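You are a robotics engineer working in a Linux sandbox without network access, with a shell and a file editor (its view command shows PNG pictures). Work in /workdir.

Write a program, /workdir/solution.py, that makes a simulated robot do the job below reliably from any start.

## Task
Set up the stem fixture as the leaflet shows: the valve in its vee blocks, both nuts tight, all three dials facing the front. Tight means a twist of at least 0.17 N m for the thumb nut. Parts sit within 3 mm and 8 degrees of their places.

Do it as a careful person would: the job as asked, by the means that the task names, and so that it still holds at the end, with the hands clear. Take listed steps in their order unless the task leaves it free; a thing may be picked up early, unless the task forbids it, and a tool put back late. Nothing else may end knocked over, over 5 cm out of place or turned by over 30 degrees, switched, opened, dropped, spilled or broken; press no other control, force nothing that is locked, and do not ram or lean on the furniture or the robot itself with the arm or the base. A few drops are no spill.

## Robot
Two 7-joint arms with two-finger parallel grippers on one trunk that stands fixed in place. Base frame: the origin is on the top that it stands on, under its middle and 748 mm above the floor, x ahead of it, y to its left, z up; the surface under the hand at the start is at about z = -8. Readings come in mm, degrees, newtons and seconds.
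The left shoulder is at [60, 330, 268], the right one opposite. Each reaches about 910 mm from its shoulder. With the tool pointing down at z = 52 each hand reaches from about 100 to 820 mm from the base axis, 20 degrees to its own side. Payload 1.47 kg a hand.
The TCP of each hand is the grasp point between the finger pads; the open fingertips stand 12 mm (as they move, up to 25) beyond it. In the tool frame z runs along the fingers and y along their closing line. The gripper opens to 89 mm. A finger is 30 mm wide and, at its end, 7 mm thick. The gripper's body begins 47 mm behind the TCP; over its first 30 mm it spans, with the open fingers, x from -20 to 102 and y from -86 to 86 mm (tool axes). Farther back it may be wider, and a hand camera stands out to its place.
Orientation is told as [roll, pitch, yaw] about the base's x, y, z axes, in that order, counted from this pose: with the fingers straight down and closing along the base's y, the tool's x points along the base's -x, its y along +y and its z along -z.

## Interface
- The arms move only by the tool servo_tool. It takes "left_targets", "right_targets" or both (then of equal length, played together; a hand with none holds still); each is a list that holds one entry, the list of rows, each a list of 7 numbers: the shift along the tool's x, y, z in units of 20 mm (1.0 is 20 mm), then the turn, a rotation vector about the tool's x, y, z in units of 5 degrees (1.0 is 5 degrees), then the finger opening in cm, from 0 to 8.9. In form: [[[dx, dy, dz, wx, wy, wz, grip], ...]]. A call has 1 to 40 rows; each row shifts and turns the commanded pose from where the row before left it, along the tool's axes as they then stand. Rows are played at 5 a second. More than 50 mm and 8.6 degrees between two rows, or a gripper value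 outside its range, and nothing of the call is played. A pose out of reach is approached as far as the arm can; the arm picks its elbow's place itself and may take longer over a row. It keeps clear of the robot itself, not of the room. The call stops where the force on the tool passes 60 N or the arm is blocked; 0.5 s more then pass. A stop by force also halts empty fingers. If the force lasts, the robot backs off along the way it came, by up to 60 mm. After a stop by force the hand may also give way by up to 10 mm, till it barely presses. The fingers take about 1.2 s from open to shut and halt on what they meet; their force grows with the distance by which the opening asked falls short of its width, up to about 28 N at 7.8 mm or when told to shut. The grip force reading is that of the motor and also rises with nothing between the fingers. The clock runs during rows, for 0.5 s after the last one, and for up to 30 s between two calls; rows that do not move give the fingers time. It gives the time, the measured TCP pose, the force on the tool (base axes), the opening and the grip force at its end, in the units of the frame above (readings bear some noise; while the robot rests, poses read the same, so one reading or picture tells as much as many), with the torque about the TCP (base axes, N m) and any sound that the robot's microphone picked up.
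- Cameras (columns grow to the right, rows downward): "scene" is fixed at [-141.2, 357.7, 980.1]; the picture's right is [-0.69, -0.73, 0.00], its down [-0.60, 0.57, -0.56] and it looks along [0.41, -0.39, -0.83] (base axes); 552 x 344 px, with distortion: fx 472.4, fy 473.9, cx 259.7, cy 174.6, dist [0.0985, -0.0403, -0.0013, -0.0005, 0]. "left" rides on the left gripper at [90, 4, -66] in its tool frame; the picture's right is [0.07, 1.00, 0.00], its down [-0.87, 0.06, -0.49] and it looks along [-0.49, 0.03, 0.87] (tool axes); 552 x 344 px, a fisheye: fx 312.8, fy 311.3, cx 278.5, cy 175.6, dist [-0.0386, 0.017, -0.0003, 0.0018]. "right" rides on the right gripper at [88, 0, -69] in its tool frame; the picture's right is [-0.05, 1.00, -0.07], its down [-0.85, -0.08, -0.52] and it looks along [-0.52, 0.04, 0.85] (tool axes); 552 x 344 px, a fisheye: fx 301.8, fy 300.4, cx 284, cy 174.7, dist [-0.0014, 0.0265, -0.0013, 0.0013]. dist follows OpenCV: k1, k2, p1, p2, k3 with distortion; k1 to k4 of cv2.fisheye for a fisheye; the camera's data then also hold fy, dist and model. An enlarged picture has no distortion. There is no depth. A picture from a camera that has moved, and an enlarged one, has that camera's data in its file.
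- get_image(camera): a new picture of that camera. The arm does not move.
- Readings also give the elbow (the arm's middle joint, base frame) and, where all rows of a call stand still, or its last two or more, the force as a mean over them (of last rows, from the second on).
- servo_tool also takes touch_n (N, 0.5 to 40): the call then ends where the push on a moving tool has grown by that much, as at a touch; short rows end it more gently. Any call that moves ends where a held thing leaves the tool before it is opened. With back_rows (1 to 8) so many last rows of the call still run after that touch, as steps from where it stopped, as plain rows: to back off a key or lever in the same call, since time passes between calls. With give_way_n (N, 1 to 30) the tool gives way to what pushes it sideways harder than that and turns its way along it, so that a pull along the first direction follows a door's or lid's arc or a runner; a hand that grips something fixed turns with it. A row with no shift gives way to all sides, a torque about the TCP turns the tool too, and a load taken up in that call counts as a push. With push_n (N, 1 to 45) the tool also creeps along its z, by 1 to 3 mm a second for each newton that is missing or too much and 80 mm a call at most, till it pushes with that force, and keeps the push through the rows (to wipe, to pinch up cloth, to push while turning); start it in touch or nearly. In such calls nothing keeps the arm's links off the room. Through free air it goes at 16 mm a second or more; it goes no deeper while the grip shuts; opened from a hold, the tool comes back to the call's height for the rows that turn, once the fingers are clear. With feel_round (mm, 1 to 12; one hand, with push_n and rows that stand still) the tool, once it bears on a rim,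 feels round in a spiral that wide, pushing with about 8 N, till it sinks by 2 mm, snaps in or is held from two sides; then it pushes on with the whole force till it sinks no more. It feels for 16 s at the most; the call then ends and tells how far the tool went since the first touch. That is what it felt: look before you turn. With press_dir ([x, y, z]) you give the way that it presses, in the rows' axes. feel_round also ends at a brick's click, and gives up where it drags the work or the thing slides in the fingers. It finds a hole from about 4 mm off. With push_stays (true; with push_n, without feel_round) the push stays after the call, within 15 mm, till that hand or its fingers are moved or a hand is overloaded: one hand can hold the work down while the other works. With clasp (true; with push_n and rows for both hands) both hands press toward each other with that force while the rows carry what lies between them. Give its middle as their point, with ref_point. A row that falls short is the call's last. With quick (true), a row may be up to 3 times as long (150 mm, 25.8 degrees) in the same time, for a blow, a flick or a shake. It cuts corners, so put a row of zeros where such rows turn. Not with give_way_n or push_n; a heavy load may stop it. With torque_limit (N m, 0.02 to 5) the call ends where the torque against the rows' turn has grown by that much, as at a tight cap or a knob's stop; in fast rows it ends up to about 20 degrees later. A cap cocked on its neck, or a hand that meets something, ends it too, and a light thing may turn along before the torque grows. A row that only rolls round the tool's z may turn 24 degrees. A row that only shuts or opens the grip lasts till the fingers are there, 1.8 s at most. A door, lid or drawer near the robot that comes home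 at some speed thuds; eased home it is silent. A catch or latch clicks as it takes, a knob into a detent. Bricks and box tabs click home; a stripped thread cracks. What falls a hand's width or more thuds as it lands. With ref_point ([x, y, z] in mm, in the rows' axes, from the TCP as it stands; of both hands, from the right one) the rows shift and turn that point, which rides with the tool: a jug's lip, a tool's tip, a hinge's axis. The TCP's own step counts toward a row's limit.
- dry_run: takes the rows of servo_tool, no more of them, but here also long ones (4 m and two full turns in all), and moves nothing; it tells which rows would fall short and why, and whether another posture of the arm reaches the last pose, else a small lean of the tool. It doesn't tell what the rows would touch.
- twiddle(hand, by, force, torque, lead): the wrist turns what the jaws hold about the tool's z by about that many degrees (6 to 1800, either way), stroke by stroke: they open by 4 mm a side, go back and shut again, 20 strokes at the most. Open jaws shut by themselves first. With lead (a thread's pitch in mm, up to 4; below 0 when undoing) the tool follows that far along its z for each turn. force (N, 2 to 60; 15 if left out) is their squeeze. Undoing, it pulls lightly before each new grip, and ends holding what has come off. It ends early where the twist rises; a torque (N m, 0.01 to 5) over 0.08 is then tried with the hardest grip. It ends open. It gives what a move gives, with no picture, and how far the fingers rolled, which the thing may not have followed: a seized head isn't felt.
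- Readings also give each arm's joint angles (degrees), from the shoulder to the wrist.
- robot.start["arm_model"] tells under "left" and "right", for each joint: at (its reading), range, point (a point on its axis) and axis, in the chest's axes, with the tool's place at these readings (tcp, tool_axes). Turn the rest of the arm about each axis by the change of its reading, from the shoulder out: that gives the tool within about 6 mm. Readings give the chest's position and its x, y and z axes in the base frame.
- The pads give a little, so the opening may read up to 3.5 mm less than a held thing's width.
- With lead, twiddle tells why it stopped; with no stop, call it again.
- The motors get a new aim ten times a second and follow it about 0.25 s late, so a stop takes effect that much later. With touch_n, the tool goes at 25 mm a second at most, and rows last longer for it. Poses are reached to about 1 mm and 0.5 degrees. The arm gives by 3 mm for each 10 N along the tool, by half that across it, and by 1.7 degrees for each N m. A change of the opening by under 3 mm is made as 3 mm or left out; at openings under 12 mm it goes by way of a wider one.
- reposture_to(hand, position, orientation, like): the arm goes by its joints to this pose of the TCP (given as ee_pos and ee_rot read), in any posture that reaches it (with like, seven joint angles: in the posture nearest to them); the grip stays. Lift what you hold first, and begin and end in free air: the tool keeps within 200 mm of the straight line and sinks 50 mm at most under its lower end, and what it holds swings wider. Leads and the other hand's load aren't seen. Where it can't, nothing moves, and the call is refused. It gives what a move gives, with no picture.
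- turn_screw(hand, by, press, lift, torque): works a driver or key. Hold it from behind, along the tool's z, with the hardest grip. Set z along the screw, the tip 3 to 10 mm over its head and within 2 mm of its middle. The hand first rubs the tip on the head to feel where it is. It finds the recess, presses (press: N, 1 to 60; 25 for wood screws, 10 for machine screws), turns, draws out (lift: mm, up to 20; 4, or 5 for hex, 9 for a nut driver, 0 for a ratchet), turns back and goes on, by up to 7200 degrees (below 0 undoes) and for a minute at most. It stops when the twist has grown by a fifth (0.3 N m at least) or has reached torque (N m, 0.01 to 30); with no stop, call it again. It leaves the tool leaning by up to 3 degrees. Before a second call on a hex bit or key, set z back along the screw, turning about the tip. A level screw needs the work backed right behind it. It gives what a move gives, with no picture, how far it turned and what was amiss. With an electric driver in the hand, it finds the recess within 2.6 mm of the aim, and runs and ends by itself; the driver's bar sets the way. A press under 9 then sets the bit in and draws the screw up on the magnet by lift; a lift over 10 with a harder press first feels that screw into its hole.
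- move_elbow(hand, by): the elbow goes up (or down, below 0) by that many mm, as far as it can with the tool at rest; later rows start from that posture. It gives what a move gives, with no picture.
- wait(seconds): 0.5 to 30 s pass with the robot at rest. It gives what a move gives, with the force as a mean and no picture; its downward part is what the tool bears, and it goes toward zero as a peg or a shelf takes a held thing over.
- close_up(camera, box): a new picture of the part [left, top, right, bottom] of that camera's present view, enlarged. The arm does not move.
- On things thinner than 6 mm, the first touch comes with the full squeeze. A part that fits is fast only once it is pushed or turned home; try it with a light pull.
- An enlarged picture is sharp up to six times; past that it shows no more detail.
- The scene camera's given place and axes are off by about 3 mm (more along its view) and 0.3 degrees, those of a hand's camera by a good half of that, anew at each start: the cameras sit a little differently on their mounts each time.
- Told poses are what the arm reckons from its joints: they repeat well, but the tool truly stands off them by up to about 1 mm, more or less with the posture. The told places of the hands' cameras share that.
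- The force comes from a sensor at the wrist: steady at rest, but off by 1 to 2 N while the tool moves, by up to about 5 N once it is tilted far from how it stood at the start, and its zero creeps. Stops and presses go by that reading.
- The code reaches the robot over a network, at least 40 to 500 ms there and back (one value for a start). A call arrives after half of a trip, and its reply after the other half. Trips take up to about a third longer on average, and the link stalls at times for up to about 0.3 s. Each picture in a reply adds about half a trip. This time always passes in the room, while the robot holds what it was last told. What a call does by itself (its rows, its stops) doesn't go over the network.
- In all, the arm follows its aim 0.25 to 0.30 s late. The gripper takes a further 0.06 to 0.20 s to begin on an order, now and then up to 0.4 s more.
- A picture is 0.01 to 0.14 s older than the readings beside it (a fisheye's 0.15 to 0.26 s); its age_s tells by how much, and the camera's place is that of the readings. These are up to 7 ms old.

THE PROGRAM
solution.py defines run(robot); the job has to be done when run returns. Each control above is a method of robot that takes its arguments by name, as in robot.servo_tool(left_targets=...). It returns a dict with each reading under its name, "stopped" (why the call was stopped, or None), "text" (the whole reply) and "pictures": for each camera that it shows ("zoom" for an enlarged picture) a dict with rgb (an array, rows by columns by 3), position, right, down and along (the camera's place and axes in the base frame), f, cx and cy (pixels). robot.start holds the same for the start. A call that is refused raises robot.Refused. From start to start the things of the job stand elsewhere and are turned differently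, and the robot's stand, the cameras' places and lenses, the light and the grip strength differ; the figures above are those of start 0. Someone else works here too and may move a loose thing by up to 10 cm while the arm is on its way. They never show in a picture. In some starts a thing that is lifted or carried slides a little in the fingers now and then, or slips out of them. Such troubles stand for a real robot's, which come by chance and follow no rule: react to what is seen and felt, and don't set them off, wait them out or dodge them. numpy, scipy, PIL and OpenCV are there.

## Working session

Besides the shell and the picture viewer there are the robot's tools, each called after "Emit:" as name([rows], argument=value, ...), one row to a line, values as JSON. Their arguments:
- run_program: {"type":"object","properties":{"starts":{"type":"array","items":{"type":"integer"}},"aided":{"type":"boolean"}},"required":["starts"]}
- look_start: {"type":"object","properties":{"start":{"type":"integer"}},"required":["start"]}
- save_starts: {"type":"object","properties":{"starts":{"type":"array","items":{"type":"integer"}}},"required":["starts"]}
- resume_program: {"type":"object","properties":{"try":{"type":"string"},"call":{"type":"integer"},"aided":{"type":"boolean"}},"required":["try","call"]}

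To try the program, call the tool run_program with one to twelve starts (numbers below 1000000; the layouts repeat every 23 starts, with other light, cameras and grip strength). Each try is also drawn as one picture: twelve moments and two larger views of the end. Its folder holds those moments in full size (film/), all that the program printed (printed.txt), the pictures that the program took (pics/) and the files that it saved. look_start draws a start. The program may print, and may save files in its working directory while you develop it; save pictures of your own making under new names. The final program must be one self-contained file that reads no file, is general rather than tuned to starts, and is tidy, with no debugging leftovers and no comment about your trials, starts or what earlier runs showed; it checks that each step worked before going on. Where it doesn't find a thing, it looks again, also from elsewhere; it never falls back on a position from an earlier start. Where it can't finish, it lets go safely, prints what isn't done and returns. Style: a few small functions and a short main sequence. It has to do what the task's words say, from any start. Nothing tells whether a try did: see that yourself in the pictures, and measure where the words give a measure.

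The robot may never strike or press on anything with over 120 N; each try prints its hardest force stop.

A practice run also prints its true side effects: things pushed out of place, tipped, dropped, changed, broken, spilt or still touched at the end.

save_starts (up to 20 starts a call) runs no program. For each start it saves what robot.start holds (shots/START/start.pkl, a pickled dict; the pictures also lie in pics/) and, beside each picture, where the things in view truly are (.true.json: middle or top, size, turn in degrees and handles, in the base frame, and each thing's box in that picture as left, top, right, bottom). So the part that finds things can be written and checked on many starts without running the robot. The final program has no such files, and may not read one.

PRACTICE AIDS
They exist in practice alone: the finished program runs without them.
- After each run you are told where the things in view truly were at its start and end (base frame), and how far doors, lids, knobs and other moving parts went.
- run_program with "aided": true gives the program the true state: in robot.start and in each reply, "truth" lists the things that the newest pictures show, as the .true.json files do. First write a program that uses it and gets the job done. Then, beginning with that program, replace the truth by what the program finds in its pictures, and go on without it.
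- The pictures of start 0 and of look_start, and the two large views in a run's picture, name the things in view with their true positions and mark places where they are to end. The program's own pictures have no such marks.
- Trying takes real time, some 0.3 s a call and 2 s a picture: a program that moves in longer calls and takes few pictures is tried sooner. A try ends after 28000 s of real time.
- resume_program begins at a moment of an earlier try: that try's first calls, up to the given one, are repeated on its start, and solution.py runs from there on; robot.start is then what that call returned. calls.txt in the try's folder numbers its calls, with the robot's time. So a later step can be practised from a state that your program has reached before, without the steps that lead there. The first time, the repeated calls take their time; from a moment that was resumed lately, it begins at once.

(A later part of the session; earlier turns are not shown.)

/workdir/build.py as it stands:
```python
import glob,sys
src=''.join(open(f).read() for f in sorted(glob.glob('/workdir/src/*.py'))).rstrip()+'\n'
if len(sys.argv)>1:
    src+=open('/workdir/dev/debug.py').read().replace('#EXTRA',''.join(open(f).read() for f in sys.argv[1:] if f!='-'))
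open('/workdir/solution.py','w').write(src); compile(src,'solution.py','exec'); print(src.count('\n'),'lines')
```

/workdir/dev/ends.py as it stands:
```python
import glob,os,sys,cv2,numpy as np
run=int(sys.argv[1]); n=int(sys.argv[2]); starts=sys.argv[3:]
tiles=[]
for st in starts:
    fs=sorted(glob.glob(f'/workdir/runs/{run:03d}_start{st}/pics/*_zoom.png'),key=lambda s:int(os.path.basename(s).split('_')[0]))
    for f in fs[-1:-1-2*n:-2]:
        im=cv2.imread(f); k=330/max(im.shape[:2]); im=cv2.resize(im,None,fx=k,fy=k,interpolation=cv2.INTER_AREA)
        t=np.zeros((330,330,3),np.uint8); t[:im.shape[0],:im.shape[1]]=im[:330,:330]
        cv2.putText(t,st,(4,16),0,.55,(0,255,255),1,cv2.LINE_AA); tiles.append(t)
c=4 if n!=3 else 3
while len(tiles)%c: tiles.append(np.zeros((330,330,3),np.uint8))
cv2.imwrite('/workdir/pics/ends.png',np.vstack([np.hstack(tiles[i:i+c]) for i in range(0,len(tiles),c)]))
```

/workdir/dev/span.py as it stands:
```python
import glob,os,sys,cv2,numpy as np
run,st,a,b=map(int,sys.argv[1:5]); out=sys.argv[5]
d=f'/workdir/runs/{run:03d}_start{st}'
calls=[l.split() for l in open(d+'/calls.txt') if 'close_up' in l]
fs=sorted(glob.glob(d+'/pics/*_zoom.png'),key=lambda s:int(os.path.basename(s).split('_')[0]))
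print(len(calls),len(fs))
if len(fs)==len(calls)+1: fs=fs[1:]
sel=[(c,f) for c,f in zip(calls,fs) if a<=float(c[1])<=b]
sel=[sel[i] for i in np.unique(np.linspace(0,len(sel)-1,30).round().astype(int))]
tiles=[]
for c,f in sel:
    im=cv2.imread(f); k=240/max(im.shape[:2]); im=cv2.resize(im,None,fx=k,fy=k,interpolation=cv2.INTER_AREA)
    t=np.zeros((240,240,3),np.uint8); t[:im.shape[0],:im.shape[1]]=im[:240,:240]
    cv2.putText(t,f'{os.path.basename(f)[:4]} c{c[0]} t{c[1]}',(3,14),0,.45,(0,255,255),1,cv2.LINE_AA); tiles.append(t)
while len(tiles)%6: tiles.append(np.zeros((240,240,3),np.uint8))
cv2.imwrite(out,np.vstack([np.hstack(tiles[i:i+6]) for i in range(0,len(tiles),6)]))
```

```bash
cd /workdir && cp /tmp/solution_056_clean.py solution.py; for s in 3012 3013; do echo == $s; grep "MISHAP\|touch_plate\|lower \[\|refine seat\|twiddle\|check_seat\|put_back" runs/056_start$s/log.txt | sed 's/(\([^)]*\))//g' | cut -c1-130 | tail -70; done
```

```text
== 3012
[200 t308 c50] touch_plate [ left] -> 3.85 cpu 0.1
[210 t332 c51] touch_plate [ right] -> 3.95 cpu 0.1
[222 t344 c51] MISHAP the vee block is not where it was
[245 t373 c53] lower [right ] -> 0.41 cpu 0.0
[250 t379 c53]     refine seat 0.77 shift [0.3 0.4 0.8] turn [-0.4 -0.2 -0.3]
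[250 t379 c53] check_seat [ vee block] -> None cpu 0.1
[268 t404 c53] lower [right ] -> 9.28 cpu 0.0
[274 t428 c53]     refine seat 0.75 shift [-0.3 -0.1  1.1] turn [-0.3 -0.2 -0.1]
[274 t428 c53] check_seat [ vee block] -> None cpu 0.1
[292 t457 c56] lower [right ] -> 0.34 cpu 0.0
[297 t463 c56]     refine seat 0.71 shift [0.  0.2 0.6] turn [-0.1  0.1 -0.8]
[297 t463 c56] check_seat [ end stop] -> None cpu 0.1
[318 t505 c58] lower [left ] -> 0.26 cpu 0.0
[323 t511 c59]     refine seat 0.77 shift [ 0.3 -0.1  0.2] turn [ 0.5 -0.1  2.7]
[323 t511 c59] check_seat [ end stop] -> None cpu 0.1
[352 t559 c62] lower [right ] -> 0.95 cpu 0.0
[357 t565 c62]     refine seat 0.55 shift [-0.  -0.1  0.6] turn [ 0.3 -0.  -0.1]
[357 t565 c62] check_seat [ valve] -> None cpu 0.1
[375 t598 c68] lower [right ] -> 60.37 cpu 0.0
[381 t609 c69]     refine seat 0.71 shift [ 0.4 -0.5  0.4] turn [ 0.3 -0.2  0.9]
[381 t609 c69] check_seat [ pillar] -> None cpu 0.1
[399 t649 c74] lower [right ] -> 10.06 cpu 0.0
[405 t661 c74]     refine seat 0.72 shift [0.4 0.2 0.6] turn [-0.2  0.1  1.6]
[405 t661 c74] check_seat [ pillar] -> None cpu 0.1
[423 t696 c79] lower [right ] -> 0.13 cpu 0.0
[428 t703 c79]     refine seat 0.73 shift [0.1 0.3 1. ] turn [ 0.4 -0.1 -0.1]
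[428 t703 c79] check_seat [ bridge] -> None cpu 0.1
[449 t737 c81] lower [left ] -> -0.87 cpu 0.0
[454 t743 c81]     refine seat 0.75 shift [-0.2  0.  -1.3] turn [ 0.2 -0.  -0.5]
[454 t743 c81] check_seat [ nut] -> None cpu 0.1
[466 t828 c81]   . r twiddle {'by': 1080, 'lead': 1.15, 'torque': 0.25} [312.2 -66.8 107. ] [ 0  0 47] F [-0.1 -0.7  0.3] w 37.2 J
[467 t898 c81]   . r twiddle {'by': 1080, 'lead': 1.15, 'torque': 0.25} [311.7 -66.9 103.2] [   0    0 -167] F [ 0.  -0.2  0.2] w 
[468 t909 c81]   . r twiddle {'by': 1080, 'lead': 0.05, 'torque': 0.25} [312.  -66.8 102.9] [   0    0 -168] F [ 0.  -0.2  0.2] w 
[473 t915 c81]     refine seat 0.76 shift [-0.1 -0.5  0.3] turn [-0.1  0.2  2.7]
[473 t915 c81] check_seat [ nut] -> None cpu 0.1
[494 t952 c83] lower [left ] -> -1.03 cpu 0.0
[499 t958 c84]     refine seat 0.54 shift [-0.1  0.  -1.2] turn [ 0.1 -0.1 -1. ]
[499 t958 c84] check_seat [ nut] -> None cpu 0.1
[515 t1050 c84]   . r twiddle {'by': 1080, 'lead': 1.15, 'torque': 0.25} [ 321.2 -276.6  106.4] [ 0  0 17] F [ 0.  -0.1  0. ] w 37
[516 t1119 c84]   . r twiddle {'by': 1080, 'lead': 1.15, 'torque': 0.25} [ 321.9 -276.5  103.2] [  0   1 162] F [-0.1 -0.4  0.1] w
[517 t1131 c84]   . r twiddle {'by': 1080, 'lead': 0.05, 'torque': 0.25} [ 322.3 -276.6  103.1] [  0   1 160] F [0.1 0.  0.3] w 35
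== 3013
[106 t147 c29] touch_plate [ right] -> 4.24 cpu 0.1
[116 t170 c29] touch_plate [ left] -> 4.04 cpu 0.1
[134 t201 c30] lower [left ] -> 2.44 cpu 0.0
[140 t224 c30]     refine seat 0.86 shift [-0.5  0.2  0.7] turn [0.3 0.3 0.2]
[140 t224 c30] check_seat [ vee block] -> None cpu 0.0
[160 t255 c30] lower [right ] -> 8.44 cpu 0.0
[166 t278 c30]     refine seat 0.76 shift [-0.1  1.1  2.6] turn [-0.2  0.2  0.4]
[170 t282 c31]     refine seat 0.52 shift [-0.4  0.1 -1. ] turn [-0.7 -1.2  0.6]
[174 t289 c31]     refine seat 0.66 shift [-0.  -0.2 -2.2] turn [-0.3  0.3  0.4]
[174 t289 c31] check_seat [ vee block] -> None cpu 0.4
[194 t322 c32] lower [left ] -> 0.33 cpu 0.0
[199 t328 c33]     refine seat 0.61 shift [-0.   0.1  0.3] turn [0.2 0.3 0.6]
[199 t328 c33] check_seat [ end stop] -> None cpu 0.1
[217 t355 c34] lower [left ] -> 0.23 cpu 0.0
[222 t360 c34]     refine seat 0.72 shift [-0.1 -0.3  0.8] turn [-0.2  0.  -0.4]
[222 t360 c34] check_seat [ end stop] -> None cpu 0.1
[250 t402 c37] lower [right ] -> 2.36 cpu 0.0
[256 t417 c37]     refine seat 0.55 shift [-0.7  0.2  1.9] turn [0.7 0.  0.3]
[256 t417 c37] check_seat [ valve] -> None cpu 0.1
[274 t447 c43] lower [right ] -> 78.21 cpu 0.0
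[282 t482 c44]     refine seat 0.73 shift [-0.8  0.2  1.5] turn [0.6 0.7 0.8]
[282 t482 c44] check_seat [ pillar] -> None cpu 0.1
[303 t523 c50] lower [left ] -> 32.54 cpu 0.0
[309 t534 c50]     refine seat 0.64 shift [0.6 0.6 0.7] turn [ 0.2  0.2 -3. ]
[309 t534 c50] check_seat [ pillar] -> None cpu 0.1
[327 t566 c57] lower [left ] -> 0.03 cpu 0.0
[332 t571 c57]     refine seat 0.85 shift [ 0.9 -0.  -0.5] turn [0.2 0.5 0.1]
[332 t571 c57] check_seat [ bridge] -> None cpu 0.1
[350 t596 c59] lower [left ] -> -0.30 cpu 0.0
[355 t602 c59]     refine seat 0.73 shift [-0.2  0.2  0. ] turn [ 0.   0.1 -0. ]
[355 t602 c59] check_seat [ nut] -> None cpu 0.1
[365 t675 c59]   . l twiddle {'by': 1080, 'lead': 1.15, 'torque': 0.25} [315.4  48.4 105.5] [  1   0 -24] F [ 0.1  0.  -0.4] w 35.
[366 t736 c59]   . l twiddle {'by': 1080, 'lead': 1.15, 'torque': 0.25} [316.   48.6 103.3] [  0   0 -24] F [ 0.1  0.5 -0.2] w 35.
[367 t770 c59]   . l twiddle {'by': 1080, 'lead': 1.15, 'torque': 0.25} [315.3  48.9 103.1] [  0   0 143] F [ 0.2  0.  -0.3] w 35.
[368 t792 c59]   . l twiddle {'by': 1080, 'lead': 1.15, 'torque': 0.25} [315.3  48.8 102.6] [ 0  0 78] F [ 0.2  0.4 -0.2] w 36.5 J
[373 t798 c59]     refine seat 0.80 shift [0.2 0.3 0. ] turn [ 0.1  0.1 -1. ]
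[373 t798 c59] check_seat [ nut] -> None cpu 0.1
[391 t826 c62] lower [left ] -> -0.12 cpu 0.0
[396 t832 c62]     refine seat 0.53 shift [0.2 0.2 0.4] turn [ 0.5 -0.2  0.6]
[396 t832 c62] check_seat [ nut] -> None cpu 0.1
[408 t916 c62]   . r twiddle {'by': 1080, 'lead': 1.15, 'torque': 0.25} [ 322.1 -161.4  106.2] [ 1  0 32] F [0.3 0.3 0.4] w 36.0 J
[409 t978 c62]   . r twiddle {'by': 1080, 'lead': 1.15, 'torque': 0.25} [ 322.4 -161.2  102.9] [ 1  0 11] F [0.2 0.3 0.4] w 36.5 J
[410 t1031 c62]   . r twiddle {'by': 1080, 'lead': 1.15, 'torque': 0.25} [ 321.8 -161.   102. ] [   0    1 -102] F [0.  0.1 0.3] w
[411 t1044 c62]   . r twiddle {'by': 1080, 'lead': 0.05, 'torque': 0.25} [ 321.8 -160.6  101.8] [   0    1 -105] F [0.3 0.1 0.5] w
[416 t1049 c62]     refine seat 0.61 shift [0.5 1.  1.5] turn [ 0.3 -0.3  1.4]
[416 t1049 c62] check_seat [ nut] -> None cpu 0.1
[434 t1072 c64] lower [right ] -> 9.98 cpu 0.0
[440 t1083 c64]     refine seat 0.71 shift [1.4 0.5 2.4] turn [-0.2  0.7  0.2]
[444 t1088 c64]     refine seat 0.39 shift [-0.1  0.6 -0.2] turn [-0.2  0.1  0.9]
[448 t1094 c64]     refine seat 0.35 shift [ 0.5  0.3 -1.2] turn [2.5 1.4 1.3]
[448 t1094 c74] MISHAP the bush does not sit at its place
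```

```bash
cd /workdir && cmp solution.py /tmp/solution_056_clean.py && grep -c "_Cut\|_Spy" solution.py; diff /tmp/solution_054.py solution.py | wc -l; tail -25 runs/056_start3013/log.txt | cut -c1-170; grep -h "cpu .* wall" runs/053_start*/printed.txt
```

```text
0
24
[448 t1094 c72] track [ (318.3 -55.8 118.1|x2 z0/-65) [v72 v73 v74] [8 8 8 10 10 10] 10 True] -> [0.05 (329.6 -56.6 117.7|x1 z4/-134)] cpu 0.6
[448 t1094 c72] track [ (318.3 -55.8 122.1|x2 z0/-65) [v72 v73 v74] [8 8 8 10 10 10] 10 True] -> [0.05 (329.5 -55.4 117.9|x2 z2/-127)] cpu 0.6
[448 t1094 c73] track [ (318.3 -55.8 126.1|x2 z0/-65) [v72 v73 v74] [8 8 8 10 10 10] 10 True] -> [0.06 (330.4 -55.6 120.9|x2 z6/-122)] cpu 0.6
[448 t1094 c74] track [ (318.3 -55.8 70.1|x-178 z180/115) [v72 v73 v74] [8 8 8 10 10 10] 10 True] -> [0.23 (317.6 -56.2 75.6|x-178 z174/-157)] cpu 0.5
[448 t1094 c74] MISHAP the bush does not sit at its place
[448 t1094 c74] plan_move [ bush(319.3 -55.4 72.2|x1 z7/-29) <(24, 4, 4)> <(24,)>] -> [2.12 bush(319.3 -55.4 72.2|x1 z7/-29) right 20.38 (317.7 -54.6 100.6|x-29 z173/151)
[448 t1094 c75] plan_move [ bush(319.3 -55.4 72.2|x1 z7/-29) <(24, 4, 4)> <(24,)>] -> [2.12 bush(319.3 -55.4 72.2|x1 z7/-29) right 20.38 (317.7 -54.6 100.6|x-29 z173/151)
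[450 t1109 c75]   . r 15  [313.1 -74.5 214.6] [   0    1 -100] F [0.5 0.3 0.3] w 87.7 J [ 27 -22  17 140   8  60 -42] 
[450 t1109 c75]     err [-0.4 -0.1  0.3]
[452 t1110 c75]   pic 75 right [319.3 -55.4  72.2] 39 f 1420
[454 t1115 c75]   . r 21  [ 158.4 -602.4  327.4] [   0    0 -170] F [0.6 0.1 0.2] w 87.7 J [-25 -45 -30 132 -21  89 -56] 
[454 t1115 c75]     err [-0.7  0.2 -0.6]
[456 t1120 c75]   . l 25  [324.6 -44.3 209.7] [ 0  0 80] F [ 0.2  0.5 -0.1] w 88.3 J [ 23  -1  31 122   1  59 -46] 
[456 t1120 c75]     err [ 1.3  0.1 -0.1]
[458 t1122 c75]   pic 76 left [319.3 -55.4  72.2] 39 f 1454
[458 t1122 c75] track [ (319.3 -55.4 72.2|x1 z7/-29) [v75 v76] [8 8 8 10 10 10] 10 False] -> [0.48 (318.6 -55.3 69.4|x2 z1/129)] cpu 0.4
[458 t1122 c76] confirm [ bush(318.6 -55.3 69.4|x2 z1/129) [v75 v76]] -> None cpu 1.5
[458 t1122 c77] plan_move [ bush(318.6 -55.3 69.4|x2 z1/129) <(24, 4, 4)> <(24,)>] -> [2.18 bush(318.6 -55.3 69.4|x2 z1/129) left 20.38 (318.2 -54.7 99.9|x-58 z179/-51) (
[459 t1125 c77]   . l 1  [324.5 -44.4 209.5] [ 0  0 80] F [ 0.1  0.6 -0.2] w 29.6 J [ 23  -1  31 122   1  59 -46] 
[463 t1128 c77]   . l 9  [318.1 -54.9 149.7] [  0   2 122] F [-0.1  0.1 -0.1] w 88.0 J [ 25   4  32 127  -3  48   1] 
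[463 t1128 c77]     err [-0.1 -0.2 -0.2]
[465 t1129 c77]   pic 77 left [318.6 -55.3  69.4] 39 f 1190
[465 t1129 c78] track [ (318.6 -55.3 69.4|x2 z1/129) [v75 v76 v77] [8 8 8 10 10 10] 10 False] -> [0.54 (318.4 -55.3 70.3|x3 z0/103)] cpu 0.5
[465 t1129 c79] confirm [ bush(318.4 -55.3 70.3|x3 z0/103) [v75 v76 v77]] -> None cpu 1.7
[466 t1132 c79]   . l 1  [318.2 -54.9 149.9] [  0   2 122] F [ 0.3  0.5 -0.3] w 29.1 J [ 25   4  32 127  -3  48   0] 
cpu 234 wall 2214 pics 129 MB 285
cpu 191 wall 2183 pics 120 MB 202
cpu 177 wall 2041 pics 116 MB 302
cpu 371 wall 3001 pics 182 MB 324
cpu 427 wall 3083 pics 154 MB 533
cpu 295 wall 2671 pics 165 MB 250
cpu 797 wall 3979 pics 296 MB 309
cpu 202 wall 2314 pics 126 MB 297
cpu 190 wall 2303 pics 128 MB 318
cpu 179 wall 2035 pics 119 MB 302
cpu 225 wall 2188 pics 134 MB 286
cpu 273 wall 2542 pics 159 MB 317
```

```bash
cd /workdir && cmp solution.py /tmp/solution_056_clean.py && echo "clean build in place" && python3 -c "import solution"
```

```text
clean build in place
```

Emit:
run_program(starts=[3006], aided=true)

```text
start 3006: the program ran to its end; ended at 1504 s after 702 calls; force stops 0; side effects: none; picture: runs/057_start3006/film.png
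truly, at the start (base frame, mm): vee block middle [272.0, 375.0, 12.0], turned -59.0 degrees; end stop middle [372.0, 288.0, 15.0], turned -29.0 degrees; spacer pillar middle [325.0, 371.0, 22.0], turned 48.0 degrees; vee block middle [286.0, 670.0, 12.0], turned 143.0 degrees; end stop middle [370.0, 220.0, 15.0], turned 179.0 degrees; spacer pillar middle [464.0, 307.0, 22.0], turned -51.0 degrees; gauge bridge middle [394.0, 443.0, 1.0], turned -94.0 degrees; setting valve middle [247.0, -82.0, 24.0], turned -22.0 degrees; gauge bush middle [536.0, -139.0, 5.0], turned -118.0 degrees; dial gauge middle [435.0, 44.0, 5.0], turned -16.0 degrees; gauge bush middle [598.0, -89.0, 5.0], turned -121.0 degrees; dial gauge middle [551.0, 60.0, 9.0], turned 167.0 degrees; gauge bush middle [350.0, -236.0, 5.0], turned -28.0 degrees; dial gauge middle [168.0, 36.0, 5.0], turned -64.0 degrees; thumb nut middle [170.0, 582.0, 3.0], turned -114.0 degrees; thumb nut middle [275.0, 548.0, 3.0], turned -123.0 degrees
truly, at the end (base frame, mm): vee block middle [301.0, 163.0, 32.0], turned 89.0 degrees; end stop middle [304.0, 293.0, 35.0], turned -122.0 degrees; spacer pillar middle [305.0, 320.0, 42.0], turned 76.0 degrees; vee block middle [303.0, 255.0, 32.0], turned -91.0 degrees; end stop middle [301.0, 137.0, 35.0], turned 88.0 degrees; spacer pillar middle [301.0, 97.0, 42.0], turned -84.0 degrees; gauge bridge middle [303.0, 210.0, 74.0], turned 89.0 degrees; setting valve middle [302.0, 215.0, 45.0], turned -80.0 degrees; gauge bush middle [304.0, 256.0, 79.0], turned -74.0 degrees; dial gauge middle [303.0, 255.0, 95.0], turned -91.0 degrees; gauge bush middle [302.0, 164.0, 79.0], turned -73.0 degrees; dial gauge middle [302.0, 210.0, 95.0], turned -91.0 degrees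; gauge bush middle [303.0, 210.0, 79.0], turned 4.0 degrees; dial gauge middle [302.0, 165.0, 95.0], turned -91.0 degrees; thumb nut middle [304.0, 321.0, 88.0], turned -137.0 degrees; thumb nut middle [300.0, 98.0, 88.0], turned -177.0 degrees
```

```bash
cd /workdir && cp /tmp/src_054/*.py src/ && python3 build.py && cmp solution.py runs/055_start3023/solution.py && cmp solution.py runs/054_start3000/solution.py && echo "solution.py is the file of runs 054 and 055"; python3 dev/ends.py 55 1 3013 3014 3015 3016 3017 3018 3019 3020 3021 3023; python3 dev/span.py 55 3021 1330 2600 pics/a.png; python3 dev/span.py 55 3016 930 2200 pics/b.png
```

```text
1999 lines
solution.py is the file of runs 054 and 055
213 213
151 151
```

View /workdir/pics/ends.png

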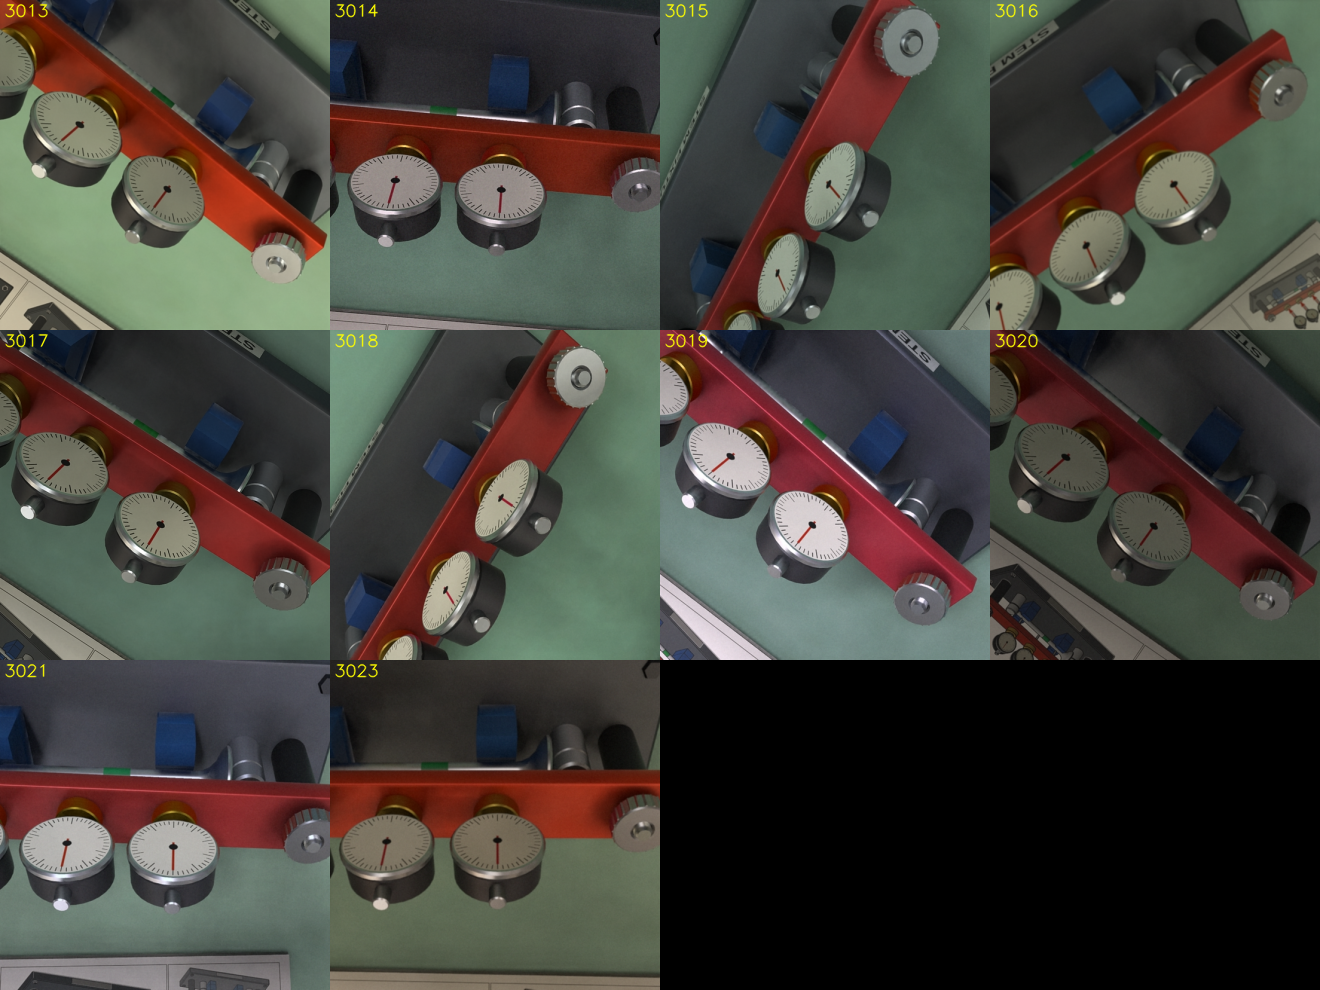

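View /workdir/pics/a.png

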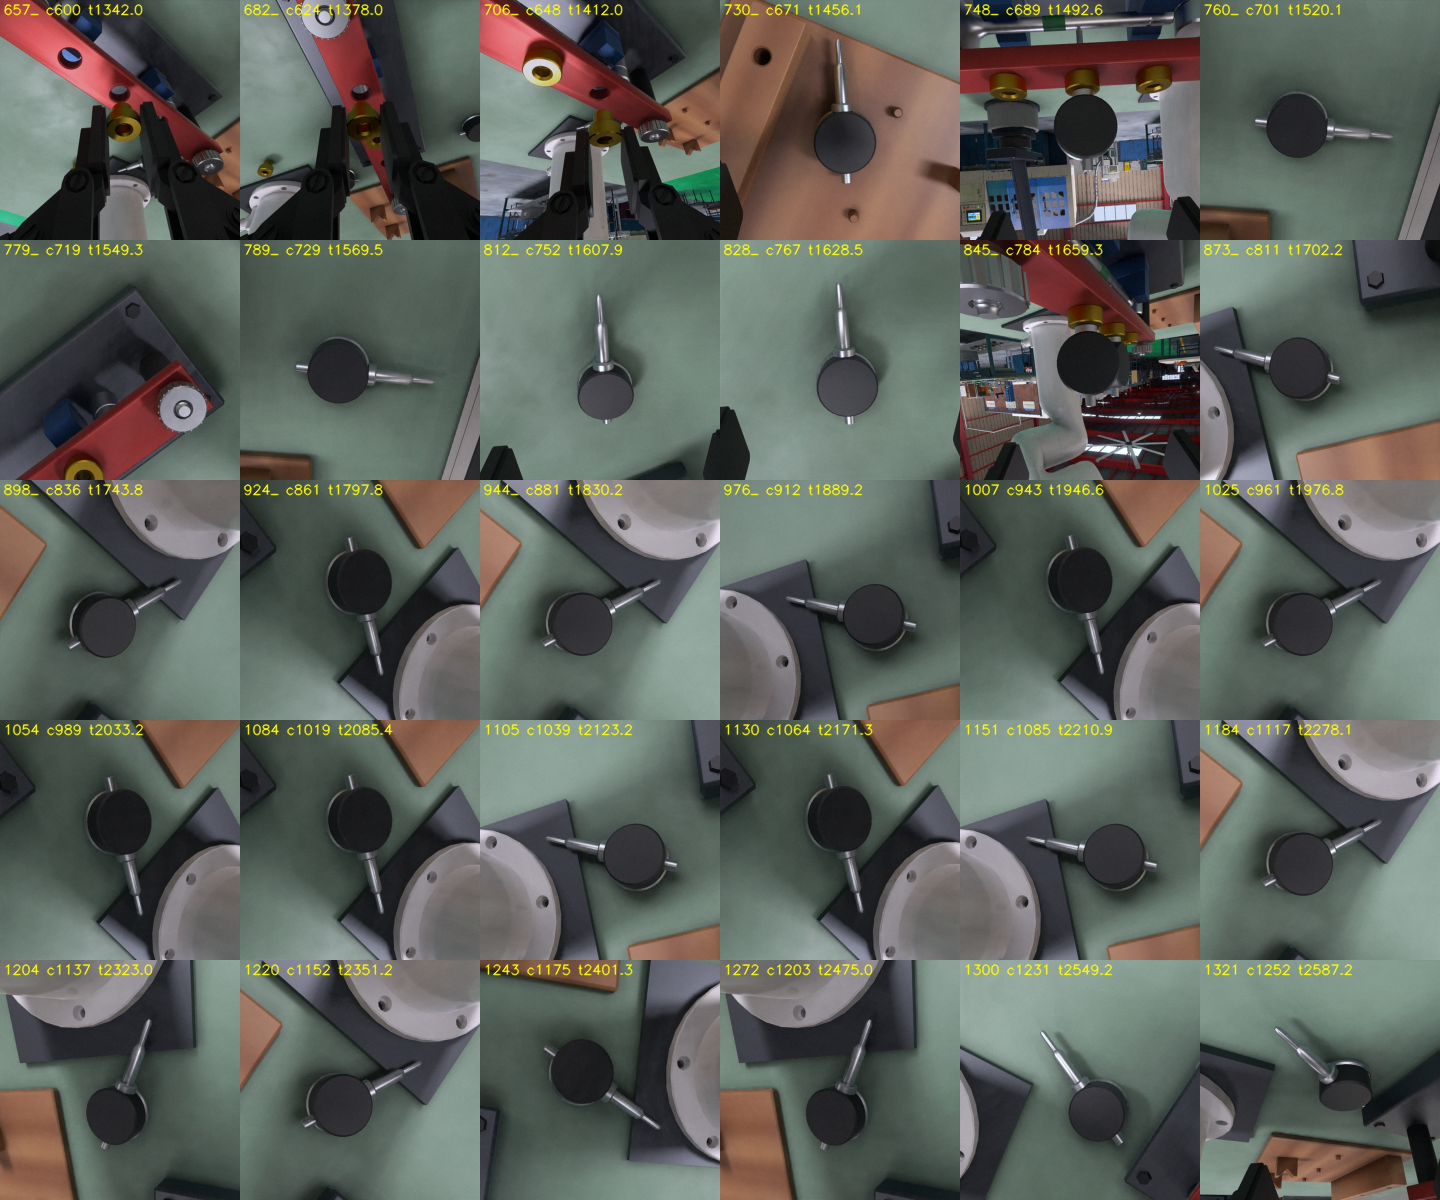

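View /workdir/pics/b.png

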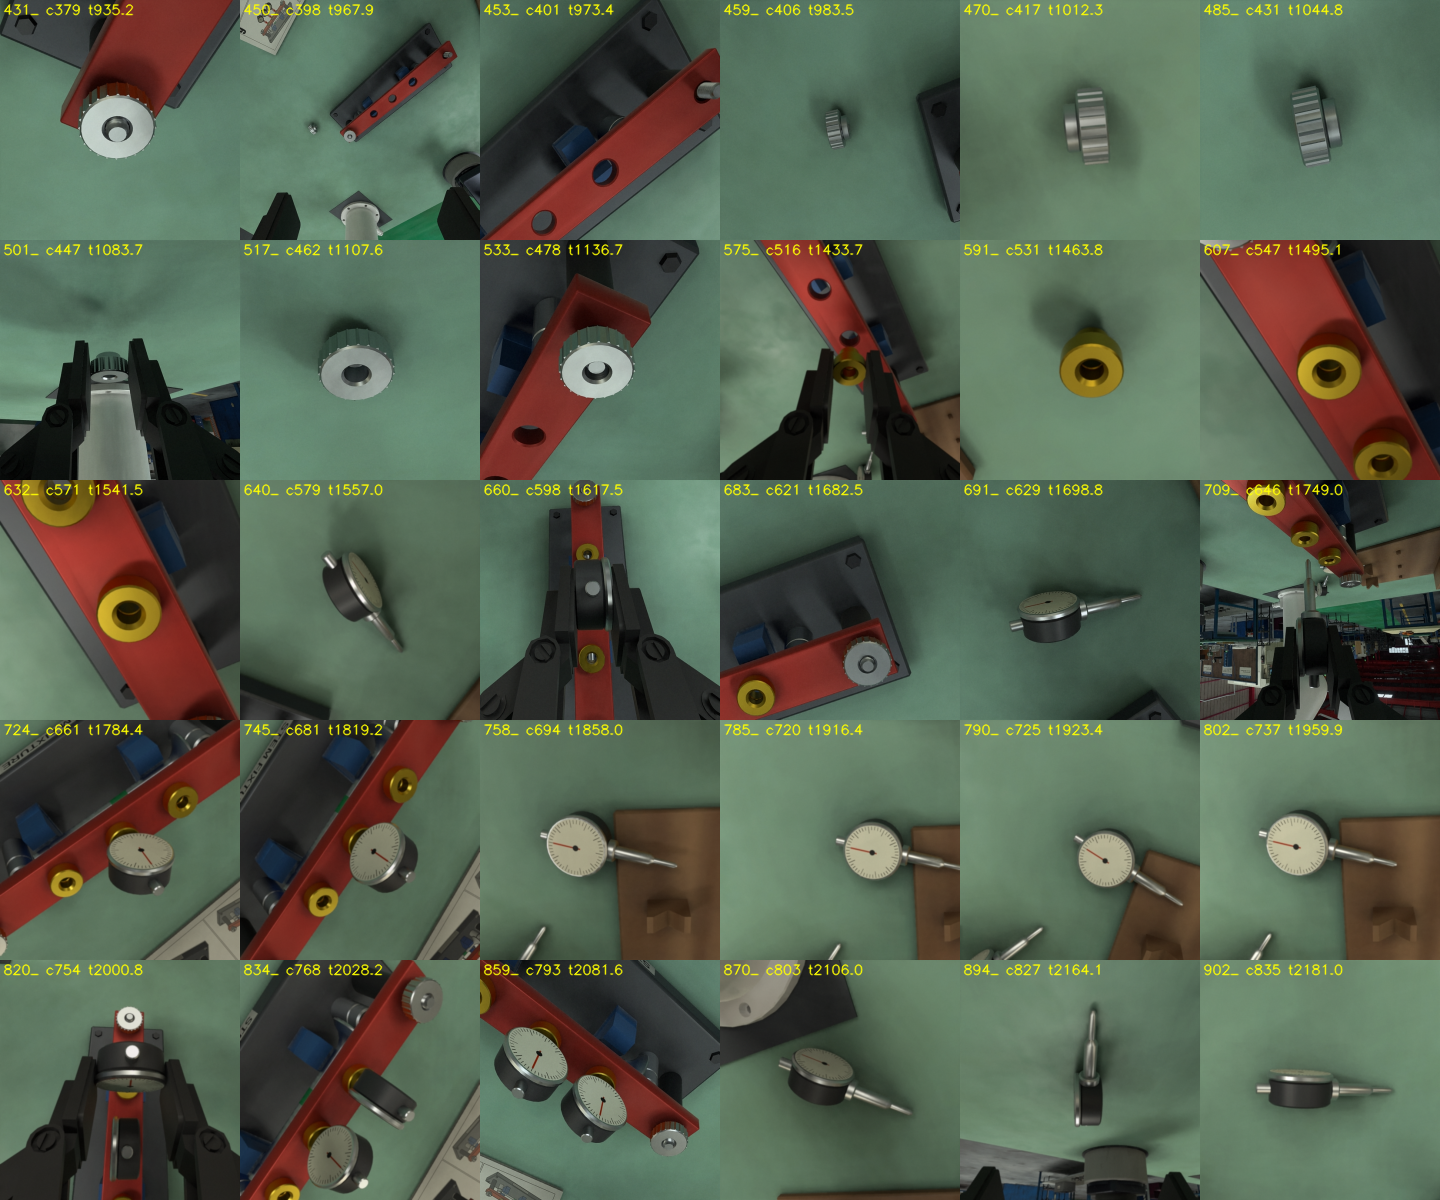

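```bash
cd /workdir && cmp solution.py runs/055_start3023/solution.py && python3 -c "import solution" && echo "tested clean file in place"
```

```text
tested clean file in place
```

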